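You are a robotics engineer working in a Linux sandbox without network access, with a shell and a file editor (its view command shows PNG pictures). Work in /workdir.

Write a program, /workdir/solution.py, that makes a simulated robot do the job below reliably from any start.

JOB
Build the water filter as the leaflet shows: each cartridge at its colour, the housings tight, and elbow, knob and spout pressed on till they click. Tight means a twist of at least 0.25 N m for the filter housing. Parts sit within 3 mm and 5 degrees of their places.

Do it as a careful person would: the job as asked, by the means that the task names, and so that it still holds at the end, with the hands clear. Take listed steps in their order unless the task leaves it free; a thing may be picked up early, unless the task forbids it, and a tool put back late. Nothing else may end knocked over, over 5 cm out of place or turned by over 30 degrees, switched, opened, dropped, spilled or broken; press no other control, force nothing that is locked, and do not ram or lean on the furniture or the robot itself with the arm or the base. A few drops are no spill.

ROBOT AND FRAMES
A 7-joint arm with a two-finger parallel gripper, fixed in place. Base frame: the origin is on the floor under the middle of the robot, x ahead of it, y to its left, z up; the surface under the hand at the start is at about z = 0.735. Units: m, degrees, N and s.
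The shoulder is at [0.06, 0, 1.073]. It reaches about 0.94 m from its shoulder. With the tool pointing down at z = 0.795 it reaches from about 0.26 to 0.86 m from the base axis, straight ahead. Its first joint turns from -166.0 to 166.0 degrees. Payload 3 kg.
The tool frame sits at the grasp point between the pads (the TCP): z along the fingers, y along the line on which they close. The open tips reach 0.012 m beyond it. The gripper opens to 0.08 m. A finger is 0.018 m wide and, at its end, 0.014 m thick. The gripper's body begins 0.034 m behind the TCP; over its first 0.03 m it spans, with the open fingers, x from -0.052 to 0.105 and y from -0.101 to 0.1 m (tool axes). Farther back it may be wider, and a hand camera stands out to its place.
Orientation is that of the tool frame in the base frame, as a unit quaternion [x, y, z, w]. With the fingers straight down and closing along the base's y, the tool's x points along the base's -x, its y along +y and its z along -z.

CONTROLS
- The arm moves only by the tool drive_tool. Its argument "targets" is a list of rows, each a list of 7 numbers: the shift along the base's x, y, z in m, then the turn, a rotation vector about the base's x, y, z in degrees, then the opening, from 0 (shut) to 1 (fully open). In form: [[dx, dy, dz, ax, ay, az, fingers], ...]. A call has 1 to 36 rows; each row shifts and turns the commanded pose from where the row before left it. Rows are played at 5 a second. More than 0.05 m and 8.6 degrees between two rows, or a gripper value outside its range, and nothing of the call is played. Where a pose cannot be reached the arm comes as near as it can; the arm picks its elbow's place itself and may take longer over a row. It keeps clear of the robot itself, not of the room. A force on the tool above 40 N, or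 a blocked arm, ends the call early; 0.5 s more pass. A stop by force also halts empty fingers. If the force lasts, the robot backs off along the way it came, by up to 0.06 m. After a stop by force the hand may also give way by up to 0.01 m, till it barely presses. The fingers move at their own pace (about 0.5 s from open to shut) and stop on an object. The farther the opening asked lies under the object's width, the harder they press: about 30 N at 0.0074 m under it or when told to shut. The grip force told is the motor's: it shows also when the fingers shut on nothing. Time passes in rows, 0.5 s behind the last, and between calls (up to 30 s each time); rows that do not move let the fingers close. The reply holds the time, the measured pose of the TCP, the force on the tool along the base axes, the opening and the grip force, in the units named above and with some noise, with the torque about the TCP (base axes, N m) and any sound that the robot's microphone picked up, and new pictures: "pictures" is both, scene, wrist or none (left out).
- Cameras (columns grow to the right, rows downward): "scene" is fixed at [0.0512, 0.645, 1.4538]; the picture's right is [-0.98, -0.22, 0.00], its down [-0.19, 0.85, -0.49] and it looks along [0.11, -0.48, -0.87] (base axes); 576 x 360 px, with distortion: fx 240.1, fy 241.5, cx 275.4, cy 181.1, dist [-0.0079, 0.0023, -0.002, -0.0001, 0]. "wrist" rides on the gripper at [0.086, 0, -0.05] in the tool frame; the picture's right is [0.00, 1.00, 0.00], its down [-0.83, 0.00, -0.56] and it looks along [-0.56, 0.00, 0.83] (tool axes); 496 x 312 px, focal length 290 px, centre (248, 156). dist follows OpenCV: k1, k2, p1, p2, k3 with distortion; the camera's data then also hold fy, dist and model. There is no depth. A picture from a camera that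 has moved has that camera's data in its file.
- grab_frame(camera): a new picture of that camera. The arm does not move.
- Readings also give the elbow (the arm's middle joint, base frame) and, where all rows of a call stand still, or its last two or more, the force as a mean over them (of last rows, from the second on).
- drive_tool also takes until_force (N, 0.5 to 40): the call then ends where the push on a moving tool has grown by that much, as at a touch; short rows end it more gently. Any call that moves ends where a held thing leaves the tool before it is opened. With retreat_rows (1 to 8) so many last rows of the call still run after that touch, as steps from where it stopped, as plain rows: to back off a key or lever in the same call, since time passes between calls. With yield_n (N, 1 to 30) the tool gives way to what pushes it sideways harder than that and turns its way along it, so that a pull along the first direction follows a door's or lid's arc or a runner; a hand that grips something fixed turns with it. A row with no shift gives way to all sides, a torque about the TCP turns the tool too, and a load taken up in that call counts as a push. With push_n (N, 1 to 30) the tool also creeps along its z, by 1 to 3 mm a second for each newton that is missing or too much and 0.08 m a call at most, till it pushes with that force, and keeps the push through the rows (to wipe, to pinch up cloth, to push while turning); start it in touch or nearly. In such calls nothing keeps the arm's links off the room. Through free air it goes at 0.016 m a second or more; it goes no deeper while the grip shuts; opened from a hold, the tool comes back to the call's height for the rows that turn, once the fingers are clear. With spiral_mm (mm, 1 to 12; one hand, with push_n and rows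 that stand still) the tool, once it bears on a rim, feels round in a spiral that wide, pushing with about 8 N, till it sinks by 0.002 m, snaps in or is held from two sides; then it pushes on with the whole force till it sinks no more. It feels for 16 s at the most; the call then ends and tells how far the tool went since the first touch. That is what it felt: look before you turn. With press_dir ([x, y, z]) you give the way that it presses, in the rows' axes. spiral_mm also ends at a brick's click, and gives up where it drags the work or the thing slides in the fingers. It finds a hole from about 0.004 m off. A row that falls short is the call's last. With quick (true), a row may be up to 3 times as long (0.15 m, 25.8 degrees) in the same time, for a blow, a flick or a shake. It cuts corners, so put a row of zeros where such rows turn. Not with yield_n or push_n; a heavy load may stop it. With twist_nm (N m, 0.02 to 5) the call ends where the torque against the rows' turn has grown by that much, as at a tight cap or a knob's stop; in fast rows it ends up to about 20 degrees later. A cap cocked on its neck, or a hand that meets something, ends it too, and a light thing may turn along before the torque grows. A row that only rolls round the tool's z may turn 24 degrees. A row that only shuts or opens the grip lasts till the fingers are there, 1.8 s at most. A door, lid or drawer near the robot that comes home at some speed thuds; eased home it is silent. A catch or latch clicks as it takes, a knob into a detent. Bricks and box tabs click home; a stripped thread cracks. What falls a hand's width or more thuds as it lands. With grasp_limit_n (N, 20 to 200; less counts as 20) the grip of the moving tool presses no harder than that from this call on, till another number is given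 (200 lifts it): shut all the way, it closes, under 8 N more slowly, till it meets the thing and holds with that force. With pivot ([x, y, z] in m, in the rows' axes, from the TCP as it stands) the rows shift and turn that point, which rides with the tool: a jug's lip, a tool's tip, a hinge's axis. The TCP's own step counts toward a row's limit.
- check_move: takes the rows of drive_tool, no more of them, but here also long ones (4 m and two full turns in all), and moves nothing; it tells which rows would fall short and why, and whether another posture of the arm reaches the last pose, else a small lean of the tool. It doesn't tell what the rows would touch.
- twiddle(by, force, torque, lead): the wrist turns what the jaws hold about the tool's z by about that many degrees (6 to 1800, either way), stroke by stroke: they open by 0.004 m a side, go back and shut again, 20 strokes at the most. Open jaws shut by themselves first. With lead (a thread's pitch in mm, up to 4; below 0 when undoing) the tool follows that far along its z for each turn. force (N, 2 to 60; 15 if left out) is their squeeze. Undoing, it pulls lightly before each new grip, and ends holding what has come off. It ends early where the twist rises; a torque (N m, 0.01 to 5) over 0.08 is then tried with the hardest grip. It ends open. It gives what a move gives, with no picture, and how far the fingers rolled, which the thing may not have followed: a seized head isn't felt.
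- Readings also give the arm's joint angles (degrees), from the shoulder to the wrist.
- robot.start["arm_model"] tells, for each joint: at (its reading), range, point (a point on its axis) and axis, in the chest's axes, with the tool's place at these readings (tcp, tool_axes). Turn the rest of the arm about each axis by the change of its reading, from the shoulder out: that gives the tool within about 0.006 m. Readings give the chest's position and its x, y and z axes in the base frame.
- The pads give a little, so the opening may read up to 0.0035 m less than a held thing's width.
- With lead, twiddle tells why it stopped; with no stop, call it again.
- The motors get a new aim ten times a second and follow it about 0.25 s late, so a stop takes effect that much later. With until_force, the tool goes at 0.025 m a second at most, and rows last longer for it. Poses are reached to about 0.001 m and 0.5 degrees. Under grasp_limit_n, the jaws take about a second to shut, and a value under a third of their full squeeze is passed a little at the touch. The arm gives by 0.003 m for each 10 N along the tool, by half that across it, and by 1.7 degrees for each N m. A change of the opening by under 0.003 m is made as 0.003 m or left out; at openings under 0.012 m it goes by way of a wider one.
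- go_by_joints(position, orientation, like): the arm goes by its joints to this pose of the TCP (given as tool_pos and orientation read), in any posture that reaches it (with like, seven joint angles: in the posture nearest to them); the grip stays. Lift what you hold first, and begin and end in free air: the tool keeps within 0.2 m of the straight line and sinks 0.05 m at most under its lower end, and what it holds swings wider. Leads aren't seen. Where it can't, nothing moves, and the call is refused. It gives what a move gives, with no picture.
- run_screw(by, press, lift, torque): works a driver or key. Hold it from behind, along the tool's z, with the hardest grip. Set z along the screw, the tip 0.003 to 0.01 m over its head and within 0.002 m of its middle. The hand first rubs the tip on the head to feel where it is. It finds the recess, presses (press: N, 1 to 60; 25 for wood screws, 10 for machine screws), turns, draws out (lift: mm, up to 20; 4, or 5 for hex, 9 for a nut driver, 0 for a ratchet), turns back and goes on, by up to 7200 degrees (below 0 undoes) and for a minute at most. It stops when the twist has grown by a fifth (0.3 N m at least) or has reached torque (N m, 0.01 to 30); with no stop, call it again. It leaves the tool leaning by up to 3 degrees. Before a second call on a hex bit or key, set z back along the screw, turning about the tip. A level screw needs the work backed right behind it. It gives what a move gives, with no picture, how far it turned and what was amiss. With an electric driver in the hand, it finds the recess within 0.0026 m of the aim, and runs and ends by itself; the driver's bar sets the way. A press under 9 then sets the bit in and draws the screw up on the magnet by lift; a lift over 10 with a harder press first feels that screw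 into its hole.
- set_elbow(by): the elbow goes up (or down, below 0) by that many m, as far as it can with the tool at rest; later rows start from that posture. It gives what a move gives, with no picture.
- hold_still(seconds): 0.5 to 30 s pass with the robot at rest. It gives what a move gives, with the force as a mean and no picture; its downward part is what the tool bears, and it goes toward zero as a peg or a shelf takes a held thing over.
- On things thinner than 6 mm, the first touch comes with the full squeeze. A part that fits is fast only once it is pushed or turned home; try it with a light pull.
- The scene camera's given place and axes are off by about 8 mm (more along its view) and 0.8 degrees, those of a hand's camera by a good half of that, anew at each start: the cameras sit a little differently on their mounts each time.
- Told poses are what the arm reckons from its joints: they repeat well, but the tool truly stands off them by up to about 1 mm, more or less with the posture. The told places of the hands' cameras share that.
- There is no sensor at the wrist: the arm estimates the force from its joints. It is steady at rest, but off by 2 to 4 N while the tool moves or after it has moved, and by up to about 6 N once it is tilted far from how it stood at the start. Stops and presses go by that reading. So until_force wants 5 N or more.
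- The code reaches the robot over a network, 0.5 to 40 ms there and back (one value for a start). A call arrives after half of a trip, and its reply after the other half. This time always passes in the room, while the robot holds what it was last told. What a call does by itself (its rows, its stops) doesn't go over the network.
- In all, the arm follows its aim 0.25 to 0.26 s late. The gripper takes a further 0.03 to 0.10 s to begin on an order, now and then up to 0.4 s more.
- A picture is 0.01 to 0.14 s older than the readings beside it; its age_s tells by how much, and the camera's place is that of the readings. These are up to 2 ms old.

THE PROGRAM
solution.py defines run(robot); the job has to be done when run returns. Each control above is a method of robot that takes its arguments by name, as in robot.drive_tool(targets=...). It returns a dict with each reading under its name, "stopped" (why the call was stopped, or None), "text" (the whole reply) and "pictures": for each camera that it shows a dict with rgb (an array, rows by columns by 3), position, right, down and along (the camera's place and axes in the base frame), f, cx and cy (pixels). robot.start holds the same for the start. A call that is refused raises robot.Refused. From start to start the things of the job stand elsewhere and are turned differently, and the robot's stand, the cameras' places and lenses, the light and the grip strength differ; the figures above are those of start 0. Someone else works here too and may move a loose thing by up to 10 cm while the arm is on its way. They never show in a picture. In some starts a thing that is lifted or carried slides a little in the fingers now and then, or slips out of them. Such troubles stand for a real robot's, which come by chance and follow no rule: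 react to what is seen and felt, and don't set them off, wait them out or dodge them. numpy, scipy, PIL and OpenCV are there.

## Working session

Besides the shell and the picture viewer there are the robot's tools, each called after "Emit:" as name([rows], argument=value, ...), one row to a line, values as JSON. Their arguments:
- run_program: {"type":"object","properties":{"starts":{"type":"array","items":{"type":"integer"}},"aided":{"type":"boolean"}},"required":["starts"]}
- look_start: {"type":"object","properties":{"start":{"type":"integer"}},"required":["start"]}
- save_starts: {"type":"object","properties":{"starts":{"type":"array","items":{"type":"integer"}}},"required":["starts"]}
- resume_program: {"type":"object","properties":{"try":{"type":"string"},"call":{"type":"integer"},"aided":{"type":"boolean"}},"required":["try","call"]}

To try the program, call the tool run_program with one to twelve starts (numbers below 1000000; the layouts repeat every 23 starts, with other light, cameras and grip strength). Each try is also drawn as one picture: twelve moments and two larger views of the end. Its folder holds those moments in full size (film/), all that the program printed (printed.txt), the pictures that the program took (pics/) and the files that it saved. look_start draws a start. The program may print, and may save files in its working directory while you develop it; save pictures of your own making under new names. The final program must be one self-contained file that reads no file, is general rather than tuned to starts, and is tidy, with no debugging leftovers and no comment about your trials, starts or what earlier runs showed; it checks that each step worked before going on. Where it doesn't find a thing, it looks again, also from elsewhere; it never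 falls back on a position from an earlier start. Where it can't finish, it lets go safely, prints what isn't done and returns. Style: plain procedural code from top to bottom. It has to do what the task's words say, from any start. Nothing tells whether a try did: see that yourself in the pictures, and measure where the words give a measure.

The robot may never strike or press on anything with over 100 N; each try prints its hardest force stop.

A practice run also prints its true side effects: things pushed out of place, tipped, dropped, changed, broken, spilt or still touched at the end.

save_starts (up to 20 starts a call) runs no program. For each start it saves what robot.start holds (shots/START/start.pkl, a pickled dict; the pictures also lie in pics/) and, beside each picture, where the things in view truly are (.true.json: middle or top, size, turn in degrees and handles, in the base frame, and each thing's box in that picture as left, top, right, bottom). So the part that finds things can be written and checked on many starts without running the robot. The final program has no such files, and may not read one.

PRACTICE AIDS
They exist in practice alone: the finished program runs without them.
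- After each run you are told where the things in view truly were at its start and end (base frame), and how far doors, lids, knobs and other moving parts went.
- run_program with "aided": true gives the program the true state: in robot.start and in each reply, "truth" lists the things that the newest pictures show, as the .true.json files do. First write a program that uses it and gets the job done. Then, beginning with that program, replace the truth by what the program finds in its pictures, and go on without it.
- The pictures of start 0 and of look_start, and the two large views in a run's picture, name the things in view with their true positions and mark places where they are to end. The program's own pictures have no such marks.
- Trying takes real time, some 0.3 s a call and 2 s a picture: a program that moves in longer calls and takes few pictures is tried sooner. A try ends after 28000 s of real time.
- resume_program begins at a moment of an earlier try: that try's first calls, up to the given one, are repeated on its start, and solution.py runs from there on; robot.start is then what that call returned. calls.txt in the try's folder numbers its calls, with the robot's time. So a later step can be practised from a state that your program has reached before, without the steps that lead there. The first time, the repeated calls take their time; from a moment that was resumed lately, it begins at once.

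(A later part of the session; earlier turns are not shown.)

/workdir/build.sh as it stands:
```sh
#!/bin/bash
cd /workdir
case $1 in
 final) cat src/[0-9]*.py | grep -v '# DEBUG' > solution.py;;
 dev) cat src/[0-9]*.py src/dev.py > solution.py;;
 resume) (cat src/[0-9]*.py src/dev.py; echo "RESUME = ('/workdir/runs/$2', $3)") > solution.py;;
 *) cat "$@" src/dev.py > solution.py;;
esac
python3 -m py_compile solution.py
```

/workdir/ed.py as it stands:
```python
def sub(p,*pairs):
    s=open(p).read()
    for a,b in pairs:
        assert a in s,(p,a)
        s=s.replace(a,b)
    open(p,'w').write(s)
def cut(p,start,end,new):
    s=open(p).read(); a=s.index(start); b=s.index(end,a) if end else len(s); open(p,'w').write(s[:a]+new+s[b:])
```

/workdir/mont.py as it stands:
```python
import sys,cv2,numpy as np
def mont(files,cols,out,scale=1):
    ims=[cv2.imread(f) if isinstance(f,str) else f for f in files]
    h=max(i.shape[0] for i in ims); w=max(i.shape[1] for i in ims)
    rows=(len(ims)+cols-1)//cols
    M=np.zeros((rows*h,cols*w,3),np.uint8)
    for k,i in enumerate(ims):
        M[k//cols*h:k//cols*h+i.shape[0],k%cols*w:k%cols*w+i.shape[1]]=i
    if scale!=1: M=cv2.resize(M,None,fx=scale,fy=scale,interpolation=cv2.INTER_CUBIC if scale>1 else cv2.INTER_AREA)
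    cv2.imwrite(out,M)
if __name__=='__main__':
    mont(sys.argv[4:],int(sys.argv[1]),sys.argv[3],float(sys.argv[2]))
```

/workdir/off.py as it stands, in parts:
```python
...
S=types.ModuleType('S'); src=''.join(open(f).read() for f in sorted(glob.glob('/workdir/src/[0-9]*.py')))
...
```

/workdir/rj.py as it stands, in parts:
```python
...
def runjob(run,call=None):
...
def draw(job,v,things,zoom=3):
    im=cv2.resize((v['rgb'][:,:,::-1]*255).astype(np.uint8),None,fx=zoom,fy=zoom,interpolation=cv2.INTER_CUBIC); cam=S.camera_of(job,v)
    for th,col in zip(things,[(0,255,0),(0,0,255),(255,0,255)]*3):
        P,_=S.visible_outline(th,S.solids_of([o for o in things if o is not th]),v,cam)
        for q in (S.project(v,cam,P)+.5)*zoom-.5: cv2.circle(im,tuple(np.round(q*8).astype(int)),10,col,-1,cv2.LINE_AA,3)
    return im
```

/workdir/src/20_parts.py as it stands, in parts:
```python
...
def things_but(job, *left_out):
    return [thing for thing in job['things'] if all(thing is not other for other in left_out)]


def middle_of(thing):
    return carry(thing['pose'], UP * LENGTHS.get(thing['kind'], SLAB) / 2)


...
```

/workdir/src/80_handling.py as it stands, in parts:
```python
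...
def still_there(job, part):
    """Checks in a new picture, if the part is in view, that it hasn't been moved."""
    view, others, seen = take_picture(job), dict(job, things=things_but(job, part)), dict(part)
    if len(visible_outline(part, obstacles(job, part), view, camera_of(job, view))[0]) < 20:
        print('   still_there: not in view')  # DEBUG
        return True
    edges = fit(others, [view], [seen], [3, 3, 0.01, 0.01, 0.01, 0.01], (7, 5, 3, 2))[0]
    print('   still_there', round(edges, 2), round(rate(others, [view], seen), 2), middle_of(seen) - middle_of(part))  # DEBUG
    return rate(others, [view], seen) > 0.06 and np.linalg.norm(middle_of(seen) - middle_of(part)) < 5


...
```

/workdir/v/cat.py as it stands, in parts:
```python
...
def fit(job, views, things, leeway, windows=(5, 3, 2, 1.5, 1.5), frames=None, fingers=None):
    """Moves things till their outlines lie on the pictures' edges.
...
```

View /workdir/runs/021_start2/film.png

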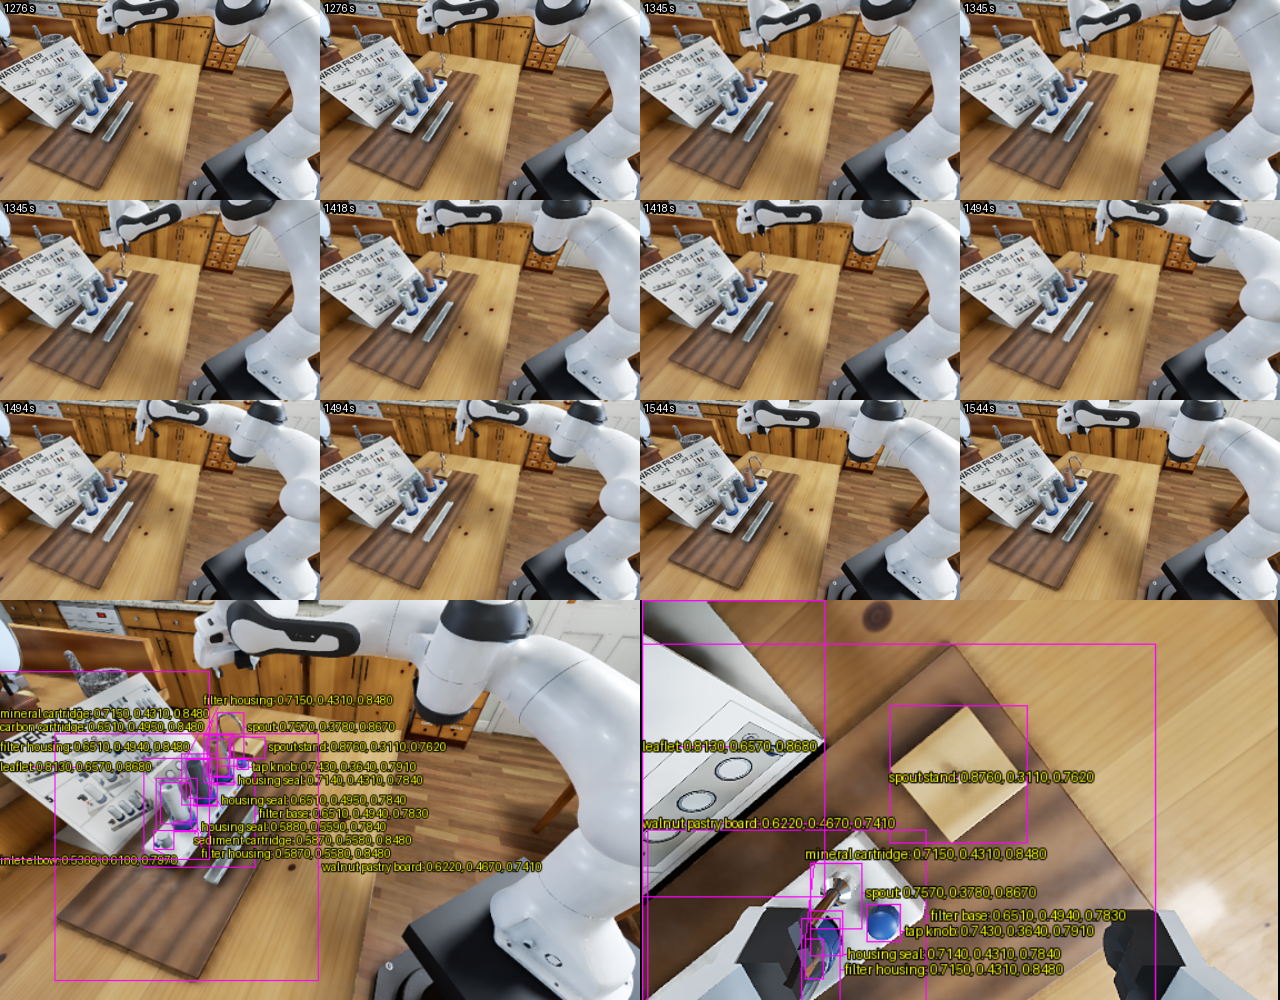

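```bash
cd /workdir && cat rj.py see.py off.py
```

```text
from off import *
def runjob(run,call=None):
    run='/workdir/runs/'+run; V=load(run)
    fs=sorted(glob.glob(run+'/job*.pkl'),key=lambda f:int(f.split('job')[-1][:-4]))
    def at(c):
        f=[f for f in fs if int(f.split('job')[-1][:-4])<=c][-1]; job=pickle.load(open(f,'rb'))
        for t in job['things']:
            old=t['shape']; t['shape']=S.SHAPES[t['kind']]+[dict({'rounding':0},**p) for p in old[len(S.SHAPES[t['kind']]):]]
        job['survey']=V[:12]; return job
    return V,at
def crop(im,c,w,h): return cv2.getRectSubPix(im,(w,h),tuple(map(float,c)))
def draw(job,v,things,zoom=3):
    im=cv2.resize((v['rgb'][:,:,::-1]*255).astype(np.uint8),None,fx=zoom,fy=zoom,interpolation=cv2.INTER_CUBIC); cam=S.camera_of(job,v)
    for th,col in zip(things,[(0,255,0),(0,0,255),(255,0,255)]*3):
        P,_=S.visible_outline(th,S.solids_of([o for o in things if o is not th]),v,cam)
        for q in (S.project(v,cam,P)+.5)*zoom-.5: cv2.circle(im,tuple(np.round(q*8).astype(int)),10,col,-1,cv2.LINE_AA,3)
    return im
# see.py RUN cols scale idx...  (pictures by log index, rotated so fingers are on top)
import sys,pickle,cv2,numpy as np
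from mont import mont
L=pickle.load(open('runs/'+sys.argv[1]+'/log.pkl','rb')); ims=[]
for k in map(int,sys.argv[4:]):
    im=np.ascontiguousarray(np.asarray(L[k]['pictures']['wrist']['rgb'])[:,:,::-1]); cv2.putText(im,f"{k} c{L[k]['call']}",(5,15),0,.5,(0,0,255),1); ims.append(im)
mont(ims,int(sys.argv[2]),'v/a.png',float(sys.argv[3]))
import glob,pickle,os,types,numpy as np,cv2,time
np.set_printoptions(precision=2,suppress=True,linewidth=200)
S=types.ModuleType('S'); src=''.join(open(f).read() for f in sorted(glob.glob('/workdir/src/[0-9]*.py')))
open('/workdir/v/cat.py','w').write(src); exec(compile(src,'/workdir/v/cat.py','exec'),S.__dict__)
SURV=sorted(glob.glob('/workdir/runs/01[56]_*'),key=lambda r:int(r.split('start')[1]))
def load(run):
    L=pickle.load(open(run+'/log.pkl','rb'))
    V=[]
    for l in L:
        v=S.read_picture(dict(l,gripper_width=l['width'])); v['log']=l; V.append(v)
    return V
def truths(V):
    T={}
    for v in V:
        for t in v['log']['truth']: T[(t['name'],tuple(t['centre']) if 'housing' in t['name'] else 0)]=t
    return list(T.values())
def job_of(run,V):
    f=run+'/mount.npy'; job={}
    if os.path.exists(f): job['mount']=np.load(f)
    else: S.calibrate(job,V[:12])
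    return job

KIND={'filter base':'base','housing seal':'seal','sediment cartridge':'sediment','carbon cartridge':'carbon','mineral cartridge':'mineral','filter housing':'housing','spout':'spout','tap knob':'knob','inlet elbow':'elbow','seal rest':'rest','walnut pastry board':'board','spout stand':'stand'}
MID={'base':(0,0,36),'seal':(0,0,3),'sediment':(0,0,49),'carbon':(0,0,49),'mineral':(0,0,49),'housing':(0,0,61),'spout':(0,-31,85.5),'knob':(0,0,9.5),'elbow':(-5.5,0,16),'rest':(0,0,6),'board':(0,0,-6),'stand':(0,0,15)}
def true_thing(t):
    k=KIND[t['name']]; R=S.turn(z=t['yaw'])@(S.turn(y=t['tilt']) if k!='spout' else S.turn(x=t['tilt']))
    return S.new_thing(k,S.shift(*np.array(t['centre'])*1000)@R@S.shift(*-np.array(MID[k])))
def true_things(V): return [true_thing(t) for t in truths(V) if t['name'] in KIND]
def centre(th): return S.carry(th['pose'],MID[th['kind']])
def overlay(job,v,things,zoom=2,crop=None):
    im=cv2.resize((v['rgb'][:,:,::-1]*255).astype(np.uint8),None,fx=zoom,fy=zoom,interpolation=cv2.INTER_CUBIC); cam=S.camera_of(job,v)
    for th in things:
        P,_=S.visible_outline(th,S.solids_of([o for o in job['things'] if o is not th and o['kind']!='board']),v,cam)
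        for q in (S.project(v,cam,P)+.5)*zoom-.5: cv2.circle(im,tuple(np.round(q*8).astype(int)),7,(0,255,0),-1,cv2.LINE_AA,3)
    if crop:
        c=S.project(v,cam,centre(things[0]))*zoom; im=cv2.getRectSubPix(im,(crop,crop),tuple(c))
    return cv2.rotate(im,cv2.ROTATE_180)
from mont import mont
```

```bash
cd /workdir && cat > t3.py <<'E'
from rj import *
V,at=runjob('021_start2')
ims=[]
for k in (3,11):
    job=at(V[k]['log']['call']); part=[t for t in job['things'] if t['kind']=='spout'][0]
    seen=dict(part); others=dict(job,things=S.things_but(job,part))
    e0=S.fit(others,[V[k]],[dict(part)],[.01]*6,(1.5,))
    e=S.fit(others,[V[k]],[seen],[3,3,.01,.01,.01,.01],(7,5,3,2))
    print(e0,e,S.middle_of(seen)-S.middle_of(part))
    a=draw(job,V[k],[part],2); b=draw(job,V[k],[seen],2); ims+=[a,b]
mont(ims,2,'v/a.png',0.7)
E
python3 t3.py
```

```text
[np.float64(0.7395833333333334)] [np.float64(0.7319587628865979)] [ 6.11 -0.24 -0.  ]
[np.float64(0.59375)] [np.float64(0.5510204081632653)] [9.08 0.32 0.  ]
```

View /workdir/v/a.png

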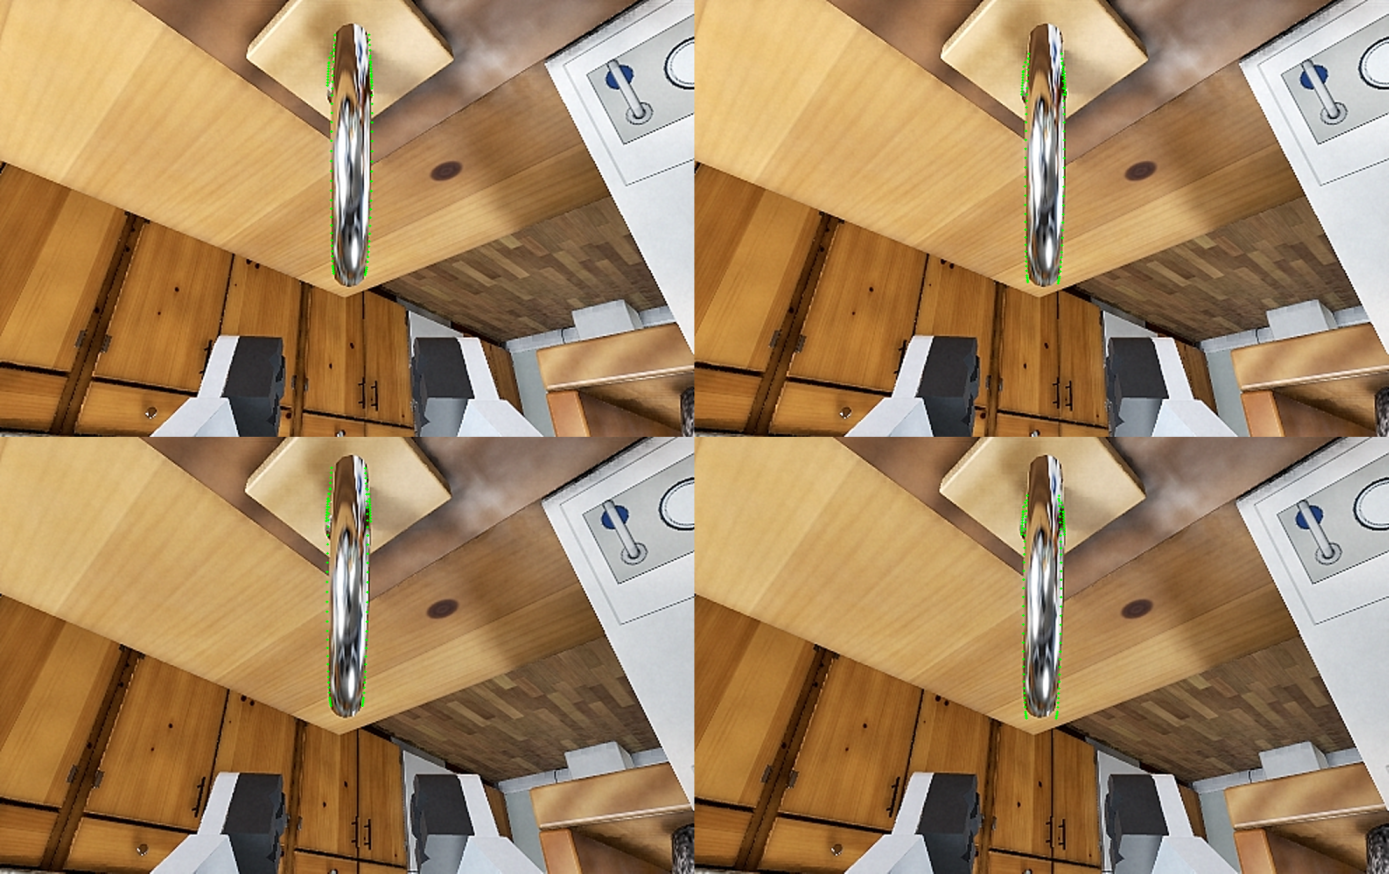

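```bash
cd /workdir && python3 - <<'E'
from ed import *
sub('src/80_handling.py',("[3, 3, 0.01, 0.01, 0.01, 0.01], (7, 5, 3, 2))","[0.7, 0.7, 0.01, 0.01, 0.01, 0.01], (7, 5, 3, 2))"))
E
./build.sh dev
```

```text
(no output)
```

Emit:
run_program(starts=[0,1,3,4], aided=true)

```text
start 0: the program ran to its end; ended at 755 s after 370 calls; force stops 0; side effects: none; picture: runs/022_start0/film.png
truly, at the start (base frame, m): filter base middle [0.651, 0.495, 0.783], turned -45.0 degrees; housing seal middle [0.443, 0.511, 0.762], turned -45.0 degrees; sediment cartridge middle [0.898, 0.206, 0.784], turned -104.0 degrees; housing seal middle [0.506, 0.449, 0.762], turned -45.0 degrees; carbon cartridge middle [0.741, 0.231, 0.796], turned 53.0 degrees; housing seal middle [0.568, 0.387, 0.762], turned -45.0 degrees; mineral cartridge middle [0.697, 0.049, 0.751], turned 136.0 degrees; filter housing middle [0.479, 0.777, 0.774], turned 58.0 degrees; filter housing middle [0.421, 0.616, 0.808], turned -45.0 degrees; filter housing middle [0.343, 0.657, 0.774], turned -146.0 degrees; spout middle [0.841, 0.308, 0.845], turned -85.0 degrees; tap knob middle [0.694, 0.3, 0.756], turned 148.0 degrees; inlet elbow middle [0.63, 0.326, 0.763], turned -135.0 degrees; seal rest middle [0.506, 0.449, 0.753], turned -45.0 degrees
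truly, at the end (base frame, m): filter base middle [0.651, 0.495, 0.783], turned -45.0 degrees; housing seal middle [0.513, 0.539, 0.769], turned -78.0 degrees; sediment cartridge middle [0.898, 0.206, 0.784], turned -104.0 degrees; housing seal middle [0.656, 0.505, 0.797], turned -172.0 degrees; carbon cartridge middle [0.741, 0.231, 0.796], turned 53.0 degrees; housing seal middle [0.587, 0.558, 0.784], turned 45.0 degrees; mineral cartridge middle [0.697, 0.049, 0.751], turned 136.0 degrees; filter housing middle [0.479, 0.777, 0.774], turned 58.0 degrees; filter housing middle [0.421, 0.616, 0.808], turned -45.0 degrees; filter housing middle [0.343, 0.657, 0.774], turned -146.0 degrees; spout middle [0.84, 0.308, 0.845], turned -85.0 degrees; tap knob middle [0.694, 0.3, 0.756], turned 148.0 degrees; inlet elbow middle [0.63, 0.326, 0.763], turned -135.0 degrees; seal rest middle [0.508, 0.451, 0.753], turned -45.0 degrees
!! line_up: not reachable seal 39
!! insert failed seal 39
!! dropped seal 39
!! pick_up: bad grip seal 148 37.0 stopped in row 3: the held thing left the tool; the commanded pose is now the measured one
!! dropped seal 148
!! insert failed seal 167
!! dropped seal 167
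Not done: seal, seal, sediment, carbon, mineral, housing, housing, housing, elbow, knob, spout
cpu 46 calls 370 pictures 166 t 755.0

start 1: the program ran to its end; ended at 1393 s after 618 calls; force stops 0; side effects: none; picture: runs/022_start1/film.png
truly, at the start (base frame, m): filter base middle [0.65, 0.488, 0.783], turned -46.0 degrees; housing seal middle [0.443, 0.506, 0.762], turned -46.0 degrees; sediment cartridge middle [0.88, 0.15, 0.784], turned 24.0 degrees; housing seal middle [0.505, 0.444, 0.762], turned -46.0 degrees; carbon cartridge middle [0.714, 0.206, 0.796], turned -151.0 degrees; housing seal middle [0.566, 0.381, 0.762], turned -46.0 degrees; mineral cartridge middle [0.744, 0.155, 0.796], turned 4.0 degrees; filter housing middle [0.506, 0.749, 0.774], turned -124.0 degrees; filter housing middle [0.477, 0.65, 0.774], turned 25.0 degrees; filter housing middle [0.319, 0.612, 0.808], turned -46.0 degrees; spout middle [0.839, 0.299, 0.845], turned -86.0 degrees; tap knob middle [0.691, 0.287, 0.756], turned 172.0 degrees; inlet elbow middle [0.641, 0.322, 0.76], turned 135.0 degrees
truly, at the end (base frame, m): filter base middle [0.652, 0.486, 0.783], turned -46.0 degrees; sediment cartridge middle [0.589, 0.55, 0.848], turned 132.0 degrees; carbon cartridge middle [0.652, 0.487, 0.848], turned -115.0 degrees; mineral cartridge middle [0.715, 0.422, 0.848], turned 19.0 degrees; filter housing middle [0.715, 0.422, 0.848], turned 109.0 degrees; filter housing middle [0.652, 0.486, 0.848], turned 60.0 degrees; filter housing middle [0.589, 0.55, 0.848], turned -148.0 degrees; spout middle [0.757, 0.369, 0.867], turned -46.0 degrees; tap knob middle [0.743, 0.355, 0.791], turned -161.0 degrees; inlet elbow middle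 [0.538, 0.602, 0.797], turned -46.0 degrees
!! line_up: not reachable seal 103
!! insert failed seal 103
!! dropped seal 103
!! finish: not well housing 478 True
The water filter is built.
cpu 76 calls 618 pictures 148 t 1393.4

start 3: the program ran to its end; ended at 1240 s after 536 calls; force stops 0; side effects: none; picture: runs/022_start3/film.png
truly, at the start (base frame, m): filter base middle [0.701, -0.117, 0.783], turned -91.0 degrees; housing seal middle [0.57, 0.044, 0.762], turned -91.0 degrees; sediment cartridge middle [0.634, -0.526, 0.784], turned 36.0 degrees; housing seal middle [0.568, -0.044, 0.762], turned -91.0 degrees; carbon cartridge middle [0.544, -0.366, 0.796], turned 71.0 degrees; housing seal middle [0.566, -0.132, 0.762], turned -91.0 degrees; mineral cartridge middle [0.535, -0.417, 0.796], turned 94.0 degrees; filter housing middle [0.782, 0.199, 0.774], turned 145.0 degrees; filter housing middle [0.698, 0.153, 0.774], turned 169.0 degrees; filter housing middle [0.548, 0.18, 0.774], turned -53.0 degrees; spout middle [0.698, -0.384, 0.845], turned -131.0 degrees; tap knob middle [0.587, -0.269, 0.756], turned 5.0 degrees; inlet elbow middle [0.564, -0.219, 0.763], turned 179.0 degrees; seal rest middle [0.568, -0.044, 0.753], turned -91.0 degrees; walnut pastry board middle [0.661, -0.116, 0.741], turned -91.0 degrees
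truly, at the end (base frame, m): filter base middle [0.701, -0.116, 0.783], turned -91.0 degrees; housing seal middle [0.7, -0.116, 0.784], turned -180.0 degrees; sediment cartridge middle [0.703, -0.027, 0.848], turned 145.0 degrees; housing seal middle [0.698, -0.207, 0.784], turned -16.0 degrees; carbon cartridge middle [0.701, -0.117, 0.848], turned 99.0 degrees; housing seal middle [0.702, -0.027, 0.784], turned -5.0 degrees; mineral cartridge middle [0.699, -0.207, 0.848], turned 128.0 degrees; filter housing middle [0.701, -0.116, 0.848], turned -90.0 degrees; filter housing middle [0.703, -0.026, 0.848], turned -82.0 degrees; filter housing middle [0.698, -0.206, 0.848], turned -114.0 degrees; spout middle [0.69, -0.273, 0.867], turned -91.0 degrees; tap knob middle [0.67, -0.273, 0.791], turned 14.0 degrees; inlet elbow middle [0.704, 0.046, 0.797], turned -91.0 degrees; seal rest middle [0.567, -0.044, 0.753], turned -91.0 degrees; walnut pastry board middle [0.661, -0.116, 0.741], turned -91.0 degrees
The water filter is built.
cpu 80 calls 536 pictures 125 t 1239.9

start 4: the program ran to its end; ended at 1697 s after 738 calls; force stops 6, the hardest at 52 N; side effects: none; picture: runs/022_start4/film.png
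truly, at the start (base frame, m): filter base middle [0.686, 0.389, 0.783], turned -45.0 degrees; housing seal middle [0.479, 0.405, 0.762], turned -45.0 degrees; sediment cartridge middle [0.924, 0.078, 0.784], turned -165.0 degrees; housing seal middle [0.541, 0.343, 0.762], turned -45.0 degrees; carbon cartridge middle [0.76, 0.124, 0.796], turned 52.0 degrees; housing seal middle [0.603, 0.281, 0.762], turned -45.0 degrees; mineral cartridge middle [0.848, 0.046, 0.796], turned -167.0 degrees; filter housing middle [0.503, 0.658, 0.774], turned 14.0 degrees; filter housing middle [0.436, 0.487, 0.774], turned 150.0 degrees; filter housing middle [0.321, 0.515, 0.773], turned -132.0 degrees; spout middle [0.876, 0.202, 0.845], turned -85.0 degrees; tap knob middle [0.7, 0.177, 0.756], turned -45.0 degrees; inlet elbow middle [0.665, 0.22, 0.763], turned -135.0 degrees; seal rest middle [0.541, 0.343, 0.753], turned -45.0 degrees; walnut pastry board middle [0.658, 0.361, 0.741], turned -45.0 degrees
truly, at the end (base frame, m): filter base middle [0.686, 0.389, 0.783], turned -45.0 degrees; housing seal middle [0.75, 0.324, 0.784], turned 117.0 degrees; sediment cartridge middle [0.622, 0.452, 0.848], turned -165.0 degrees; housing seal middle [0.686, 0.388, 0.784], turned 45.0 degrees; carbon cartridge middle [0.686, 0.388, 0.848], turned 71.0 degrees; housing seal middle [0.623, 0.453, 0.784], turned 37.0 degrees; mineral cartridge middle [0.75, 0.324, 0.848], turned -166.0 degrees; filter housing middle [0.749, 0.325, 0.848], turned 37.0 degrees; filter housing middle [0.623, 0.452, 0.848], turned -92.0 degrees; filter housing middle [0.686, 0.389, 0.848], turned 7.0 degrees; spout middle [0.791, 0.272, 0.867], turned -45.0 degrees; tap knob middle [0.777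, 0.258, 0.791], turned -59.0 degrees; inlet elbow middle [0.571, 0.504, 0.797], turned -46.0 degrees; seal rest middle [0.541, 0.343, 0.753], turned -44.0 degrees; walnut pastry board middle [0.658, 0.361, 0.741], turned -45.0 degrees
!! line_up: not reachable seal 39
!! insert failed seal 39
!! dropped seal 39
!! line_up: not reachable seal 67
!! insert failed seal 67
!! dropped seal 67
!! pick_up: bad grip seal 110 36.1 None
!! dropped seal 110
!! finish: not well sediment 251 True
!! finish: not well sediment 255 True
!! line_up: not reachable sediment 328
!! insert failed sediment 328
!! dropped sediment 328
!! dropped housing 387
!! finish: not well spout 732 True
The water filter is built.
cpu 93 calls 738 pictures 190 t 1696.7
```

```bash
cd /workdir; cut -c1-170 runs/022_start0/out.txt | head -90
```

```text
   find_again seal 25 [0.71, 0.82] moved [-0.43  0.23  0.29]
[31 p15] ('seal', -90.0, 0) at [444. 511. 762.] err [ 0.55 -0.08  0.11] yaw 51.5 cost 1.3 tilt -0 h 4 yaw 0 direct
   still_there 0.86 0.59 [ 0.02 -0.11 -0.  ]
   gripped 36.8 2.0
!! line_up: not reachable seal 39
!! insert failed seal 39
!! dropped seal 39
   find_again seal 25 [0.01, 0.02] moved [-0.43 -0.16  0.04]
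   find_again seal 200 [0.29, 0.02] moved [-71.09 -14.75 -34.2 ]
   find_again seal 40 [0.1, 0.07] moved [ 4.86 -4.82  0.  ]
   find_again seal 700 [0.25, 0.25] moved [ 0.05 -0.73  0.07]
   find_again seal 40 [0.09, 0.08] moved [-1.79  2.42 -0.14]
   find_again seal 900 [0.05, 0.19] moved [ 0.44 -0.53  0.18]
   find_again seal 40 [0.08, 0.06] moved [-5.23  8.8  -0.18]
[107 p49] ('seal', -90.0, 0) at [517. 544. 750.] err [  3.79   4.63 -18.97] yaw 86.8 NO PLAN
   find_again seal 25 [0.73, 0.88] moved [0.46 0.37 0.56]
[113 p52] ('seal', -90.0, 0) at [569. 387. 762.] err [ 0.63 -0.25  0.32] yaw 54.2 cost 1.3 tilt 0 h 4 yaw 0 direct
   still_there 0.78 0.49 [-0.48  0.23 -0.  ]
   gripped 36.2 1.3
   base_seen 0.83 [ 0.14  0.31 -0.22] [-0.   -0.    0.22]
   stub 0.6 [-0.01  0.24  0.  ]
   lower 28.7 [0.31 0.94] [0.3, -0.4, 0.4] 
   measure_grip 0.74 gain 0.64 [ 1.88 -0.03  8.37] [ 0.17  0.15 -0.  ]
   lower 13.9 [0.2  0.18] [0.6, -0.3, 0.4] 
   measure_grip 0.61 gain 0.14 [ 0.21 -0.08 -0.4 ] [ 0.27 -0.28 -0.01]
   lower 5.9 [-0.12 -0.14] [0.9, -0.1, 1.1] 
   base_seen 0.87 [-0.12 -0.17 -0.05] [-0.   -0.    0.09]
   inspect [0.85 0.87 0.91 0.52 0.6  0.52 0.51 0.54 0.49 0.51 0.5 ] 0.46 [-0.36 -0.33 -0.18] [-0.49  0.67 -0.11]
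   find_again seal 25 [0.73, 0.9] moved [1.45 1.78 0.38]
[141 p61] ('seal', 0.0, 0) at [508. 450. 762.] err [ 0.59 -0.67  0.13] yaw 52.0 cost 1.8 tilt -0 h 4 yaw 0 direct
   still_there 0.78 0.5 [-0.15 -0.06 -0.  ]
   gripped 37.0 2.3
!! pick_up: bad grip seal 148 37.0 stopped in row 3: the held thing left the tool; the commanded pose is now the measured one
!! dropped seal 148
   find_again seal 25 [0.74, 0.89] moved [-0.96  1.17  0.07]
[156 p65] ('seal', 0.0, 0) at [507. 451. 762.] err [-0.22  0.15  0.06] yaw 44.0 cost 1.9 tilt -0 h 3 yaw 0 direct
   still_there 0.74 0.45 [ 0.12  0.02 -0.  ]
   gripped 35.5 2.4
   base_seen 0.86 [ 0.12  0.12 -0.12] [-0.    0.    0.01]
   stub 0.7 [-0.18  0.2  -0.  ]
   lower 37.4 [0.16 0.5 ] [0.1, -0.9, 0.7] stopped in row 6: the force on the tool changed by as much as was asked; the commanded pose now lies on the row's line, as far 
!! insert failed seal 167
!! dropped seal 167
   find_again seal 25 [0.21, 0.01] moved [3.29 7.16 0.03]
   find_again seal 200 [0.17, 0.19] moved [ 6.01  5.68 -0.04]
   find_again seal 40 [0.23, 0.03] moved [2.34 7.62 0.02]
   find_again seal 700 [0.2, 0.19] moved [10.37 11.62  0.03]
   find_again seal 40 [0.24, 0.02] moved [2.29 7.53 0.05]
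   find_again seal 900 [0.05, 0.17] moved [4.59 6.69 0.04]
   find_again seal 40 [0.13, 0.05] moved [0.5  6.93 0.07]
[235 p100] ('seal', 0.0, 0) at [651. 495. 784.] err [ -4.89  -9.74 -12.77] yaw 172.0 NO PLAN
   find_again seal 25 [0.07, 0.04] moved [11.65  8.96 -0.02]
   find_again seal 200 [0.19, 0.19] moved [5.12 5.94 0.02]
   find_again seal 40 [0.23, 0.02] moved [2.48 7.74 0.1 ]
   find_again seal 700 [0.2, 0.19] moved [ 9.7  12.17  0.02]
   find_again seal 40 [0.22, 0.01] moved [2.05 7.55 0.03]
   find_again seal 900 [0.06, 0.18] moved [4.71 6.69 0.05]
   find_again seal 40 [0.12, 0.07] moved [ 2.11 14.12  0.09]
[301 p133] ('seal', 0.0, 0) at [651. 495. 784.] err [ -4.89  -9.74 -12.77] yaw 172.0 NO PLAN
   find_again seal 25 [0.16, 0.06] moved [2.68 7.1  0.12]
   find_again seal 200 [0.17, 0.19] moved [ 5.93  5.5  -0.02]
   find_again seal 40 [0.23, 0.03] moved [2.15 7.44 0.06]
   find_again seal 700 [0.17, 0.2] moved [ 5.35  6.93 -0.  ]
   find_again seal 40 [0.23, 0.02] moved [ 2.57  7.5  -0.01]
   find_again seal 900 [0.04, 0.18] moved [4.78 6.74 0.05]
   find_again seal 40 [0.14, 0.07] moved [-0.83  6.7   0.  ]
[367 p166] ('seal', 0.0, 0) at [651. 495. 784.] err [ -4.89  -9.74 -12.77] yaw 172.0 NO PLAN
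Not done: seal, seal, sediment, carbon, mineral, housing, housing, housing, elbow, knob, spout
```

```bash
cd /workdir && sed -n '35,40p;143,149p;160,168p' runs/022_start0/trace.txt | cut -c1-230; echo; sed -n '99,104p' runs/022_start1/trace.txt | cut -c1-230; echo;  sed -n '35,40p;63,68p;106,111p' runs/022_start4/trace.txt | cut -c1-230; grep -h "gripped 3[5-7]" runs/022*/out.txt
```

```text
35 8r d[  0.5  -0.4 -28.9] a[0.1 0.2 0. ] o77 {'until_force': 7.0} -> p[444.3 511.9 763.6] q[ 29  47  25 103 -31  37 -62] f[0.5, 0.5, 0.9] w77.0 g0.0  
36 1r d[0. 0. 0.] a[0. 0. 0.] o56  -> p[444.3 511.9 763.6] q[ 29  47  25 103 -31  37 -62] f[0.5, 0.5, 0.8] w56.0 g0.0  
37 1r d[0. 0. 0.] a[0. 0. 0.] o36  -> p[444.3 511.9 763.9] q[ 29  47  25 103 -31  37 -62] f[0.3, 0.4, 1.4] w36.8 g2.0  
38 4r d[ 0.  0. 32.] a[0. 0. 0.] o36 {'until_force': 15} -> p[444.2 511.6 795.3] q[ 28  43  27 104 -29  40 -63] f[0.6, 0.0, -2.1] w36.6 g2.0  
39 19r d[143.7  47.   44.6] a[  0.   -0.3 -89.1] o36  -> p[588.  558.5 839.8] q[ 39  57  11  65 -11  59   6] f[0.8, 1.5, 0.9] w36.0 g0.0  
40 1r d[0. 0. 0.] a[0. 0. 0.] o77  -> p[588.  558.4 839.8] q[ 39  57  11  65 -11  59   6] f[0.4, 1.2, 0.1] w77.4 g0.1  
143 32r d[ 14.2 -11.7 -58.5] a[ -2.1  10.5 179.1] o77  -> p[507.8 449.  793.2] q[ 13  45  33 105 -37  41 -67] f[0.1, -1.1, 0.4] w77.1 g0.2  
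144 1r d[0. 0. 0.] a[0. 0. 0.] o77 {'pictures': 'wrist'} -> p[507.8 448.9 793.4] q[ 13  45  33 105 -37  41 -67] f[0.3, -1.4, 0.2] w77.1 g0.0  
145 8r d[ -0.2   1.  -30.3] a[-0.   0.1  0. ] o77 {'until_force': 7.0} -> p[508.1 450.1 762.7] q[ 15  49  31 104 -38  38 -66] f[0.7, -0.7, -0.1] w77.1 g0.0  
146 1r d[0. 0. 0.] a[0. 0. 0.] o56  -> p[507.9 450.  762.6] q[ 15  49  31 104 -38  38 -66] f[0.8, -0.8, 0.1] w56.2 g0.1  
147 1r d[0. 0. 0.] a[0. 0. 0.] o36  -> p[507.9 450.  762.7] q[ 15  49  31 104 -38  38 -66] f[0.6, -0.9, 0.3] w37.0 g2.3  
148 4r d[ 0.  0. 32.] a[0. 0. 0.] o36 {'until_force': 15} -> p[508.1 449.6 780. ] q[ 14  47  32 104 -37  40 -66] f[0.2, 0.5, -1.1] w36.2 g0.4 stopped in row 3: the held thing left the tool; the commanded pose is  
149 1r d[0. 0. 0.] a[0. 0. 0.] o77  -> p[508.  449.5 779.6] q[ 14  47  32 104 -37  40 -67] f[0.3, 0.3, -1.3] w76.5 g0.0  
160 8r d[ -0.5  -0.5 -29.1] a[ 0.2 -0.1 -0.1] o77 {'until_force': 7.0} -> p[506.4 450.4 762.1] q[ 15  49  32 104 -40  38 -66] f[0.1, 0.2, 0.9] w76.5 g0.0  
161 1r d[0. 0. 0.] a[0. 0. 0.] o56  -> p[506.4 450.4 762.2] q[ 15  49  32 104 -40  38 -66] f[-0.1, 0.2, 0.9] w56.5 g0.0  
162 1r d[0. 0. 0.] a[0. 0. 0.] o36  -> p[506.4 450.5 762.4] q[ 15  49  32 104 -40  38 -66] f[-0.2, 0.2, 1.2] w35.5 g2.4  
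163 4r d[ 0.  0. 32.] a[0. 0. 0.] o36 {'until_force': 15} -> p[505.8 450.4 793.9] q[ 13  45  34 106 -37  41 -67] f[0.2, 0.3, -0.6] w35.5 g3.1  
164 21r d[144.6  43.7  44.1] a[ -0.1   0.4 -97.6] o36  -> p[650.5 493.7 839. ] q[ 30  59  17  63 -16  60   9] f[1.4, -1.0, 0.0] w35.4 g1.8  
165 1r d[0. 0. 0.] a[0. 0. 0.] o36 {'pictures': 'wrist'} -> p[650.5 493.6 839.1] q[ 29  59  17  64 -16  60   9] f[1.1, -1.1, -0.4] w35.4 g2.2  
166 1r d[ 0.1  0.7 -0.5] a[-0.1 -0.1  0.1] o36  -> p[650.6 495.  838. ] q[ 30  59  17  63 -16  60   9] f[1.3, -0.8, -0.7] w35.4 g2.3  
167 7r d[  0.1  -0.2 -25.9] a[-0.1 -0.1  0. ] o36 {'until_force': 7.0} -> p[650.9 495.1 821.7] q[ 30  61  16  62 -17  59  10] f[0.1, -0.9, 0.7] w34.7 g0.1 stopped in row 6: the force on the tool changed by as much as was aske 
168 1r d[0. 0. 0.] a[0. 0. 0.] o77  -> p[651.  495.2 821.7] q[ 30  61  16  62 -17  59  10] f[0.2, -0.7, 0.2] w76.6 g0.0  

99 8r d[  0.9  -1.6 -29.6] a[-0.   0.1 -0.1] o77 {'until_force': 7.0} -> p[504.5 442.8 762.6] q[ 34  42  10 108  -3  31 -89] f[0.7, 2.1, 0.1] w77.0 g0.1  
100 1r d[0. 0. 0.] a[0. 0. 0.] o56  -> p[504.4 442.9 762.6] q[ 34  42  10 108  -3  31 -89] f[0.7, 2.2, 0.1] w56.0 g0.1  
101 1r d[0. 0. 0.] a[0. 0. 0.] o36  -> p[504.4 442.9 762.7] q[ 34  42  10 108  -3  31 -89] f[0.8, 2.3, 0.4] w34.2 g2.5  
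102 4r d[ 0.  0. 32.] a[0. 0. 0.] o36 {'until_force': 15} -> p[504.4 442.1 793.6] q[ 34  38  11 109  -3  34 -89] f[0.1, 1.6, -1.6] w34.2 g2.3  
103 23r d[210.1 -20.4  44.4] a[  -0.5   -2.1 -111.4] o36  -> p[715.  422.  838.6] q[ 41  57 -13  68  12  52   6] f[-0.5, 2.0, 1.1] w36.4 g0.1  
104 1r d[0. 0. 0.] a[0. 0. 0.] o77  -> p[715.2 421.9 838.6] q[ 41  57 -13  68  12  52   6] f[-0.4, 2.0, 1.0] w76.7 g0.0  

35 8r d[ -0.    0.1 -29.9] a[-0.  -0.1 -0. ] o77 {'until_force': 7.0} -> p[603.6 281.  763.5] q[ 50  43 -23 110  29  33  56] f[-1.1, -1.5, 0.0] w77.1 g0.0  
36 1r d[0. 0. 0.] a[0. 0. 0.] o56  -> p[603.5 280.9 763.6] q[ 50  43 -23 110  29  33  56] f[-1.1, -1.5, 0.1] w56.1 g0.1  
37 1r d[0. 0. 0.] a[0. 0. 0.] o36  -> p[603.5 280.9 763.7] q[ 50  43 -23 110  29  33  56] f[-0.8, -1.2, 0.5] w36.7 g3.8  
38 4r d[ 0.  0. 32.] a[0. 0. 0.] o36 {'until_force': 15} -> p[603.4 280.8 795.6] q[ 52  39 -24 112  27  35  57] f[-0.6, -0.7, -1.2] w36.5 g2.2  
39 19r d[ 18.8 171.7  44.5] a[-0.  -0.  84.8] o36  -> p[622.2 453.  839.9] q[46 47 -9 83  9 51 -3] f[-1.2, -1.5, 0.1] w35.9 g0.1  
40 1r d[0. 0. 0.] a[0. 0. 0.] o77  -> p[622.1 452.8 839.9] q[46 47 -9 83  9 50 -3] f[-1.6, -1.5, 0.1] w77.1 g0.0  
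63 8r d[  0.3   0.5 -29.6] a[ 0.   0.1 -0. ] o77 {'until_force': 7.0} -> p[602.7 281.3 762. ] q[ 55  44 -28 110  35  34  52] f[-1.2, -0.5, -0.9] w77.1 g0.1  
64 1r d[0. 0. 0.] a[0. 0. 0.] o56  -> p[602.6 281.3 762.1] q[ 55  44 -28 110  35  34  52] f[-1.1, -0.5, -0.7] w56.1 g0.0  
65 1r d[0. 0. 0.] a[0. 0. 0.] o36  -> p[602.6 281.3 762.2] q[ 55  44 -28 110  35  34  52] f[-1.8, -0.7, 0.4] w36.3 g1.4  
66 4r d[ 0.  0. 32.] a[0. 0. 0.] o36 {'until_force': 15} -> p[602.3 280.6 794.8] q[ 57  40 -30 111  32  37  53] f[0.3, -0.6, -1.6] w36.7 g2.8  
67 19r d[ 19.3 171.4  43.6] a[-0.   0.1 84.4] o36  -> p[604.2 291.5 859.7] q[ 60  34 -34 111  27  43  52] f[-0.6, -0.1, -1.0] w36.1 g0.0 stopped in row 4: the held thing left the tool; the commanded pose is  
68 1r d[0. 0. 0.] a[0. 0. 0.] o77  -> p[604.6 291.4 859.7] q[ 60  34 -34 111  27  43  52] f[-1.7, -1.8, -1.0] w77.1 g0.1  
106 26r d[ -3.7  42.4 -50.1] a[ -24.5   30.4 -135.8] o77  -> p[540.5 344.2 791.8] q[ 62  38 -27 114  36  37  55] f[0.0, -0.9, -0.4] w77.1 g0.0  
107 1r d[0. 0. 0.] a[0. 0. 0.] o77 {'pictures': 'wrist'} -> p[540.4 344.2 791.9] q[ 62  38 -27 114  36  37  55] f[0.0, -0.9, -0.3] w77.1 g0.0  
108 8r d[  0.4  -0.1 -29.4] a[ 0.1 -0.   0.1] o77 {'until_force': 7.0} -> p[541.8 344.1 762.8] q[ 60  41 -25 113  38  35  53] f[0.1, -0.5, 0.9] w77.1 g0.2  
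109 1r d[0. 0. 0.] a[0. 0. 0.] o56  -> p[541.8 344.1 762.8] q[ 60  41 -25 113  38  35  53] f[-0.6, -0.3, 0.4] w56.1 g0.0  
110 1r d[0. 0. 0.] a[0. 0. 0.] o36  -> p[541.8 344.1 762.9] q[ 60  41 -25 113  38  35  53] f[-0.6, -0.5, 0.5] w36.1 g0.1  
111 1r d[0. 0. 0.] a[0. 0. 0.] o77  -> p[541.8 344.1 762.9] q[ 60  41 -25 113  38  35  53] f[-0.5, -0.6, 0.5] w76.9 g0.0  
   gripped 36.8 2.0
   gripped 36.2 1.3
   gripped 37.0 2.3
   gripped 35.5 2.4
   gripped 36.4 2.0
   gripped 35.8 40.1
   gripped 36.1 40.4
   gripped 36.3 2.0
   gripped 36.7 3.8
   gripped 36.3 1.4
   gripped 36.7 2.7
   gripped 36.1 0.1
   gripped 36.3 2.0
```

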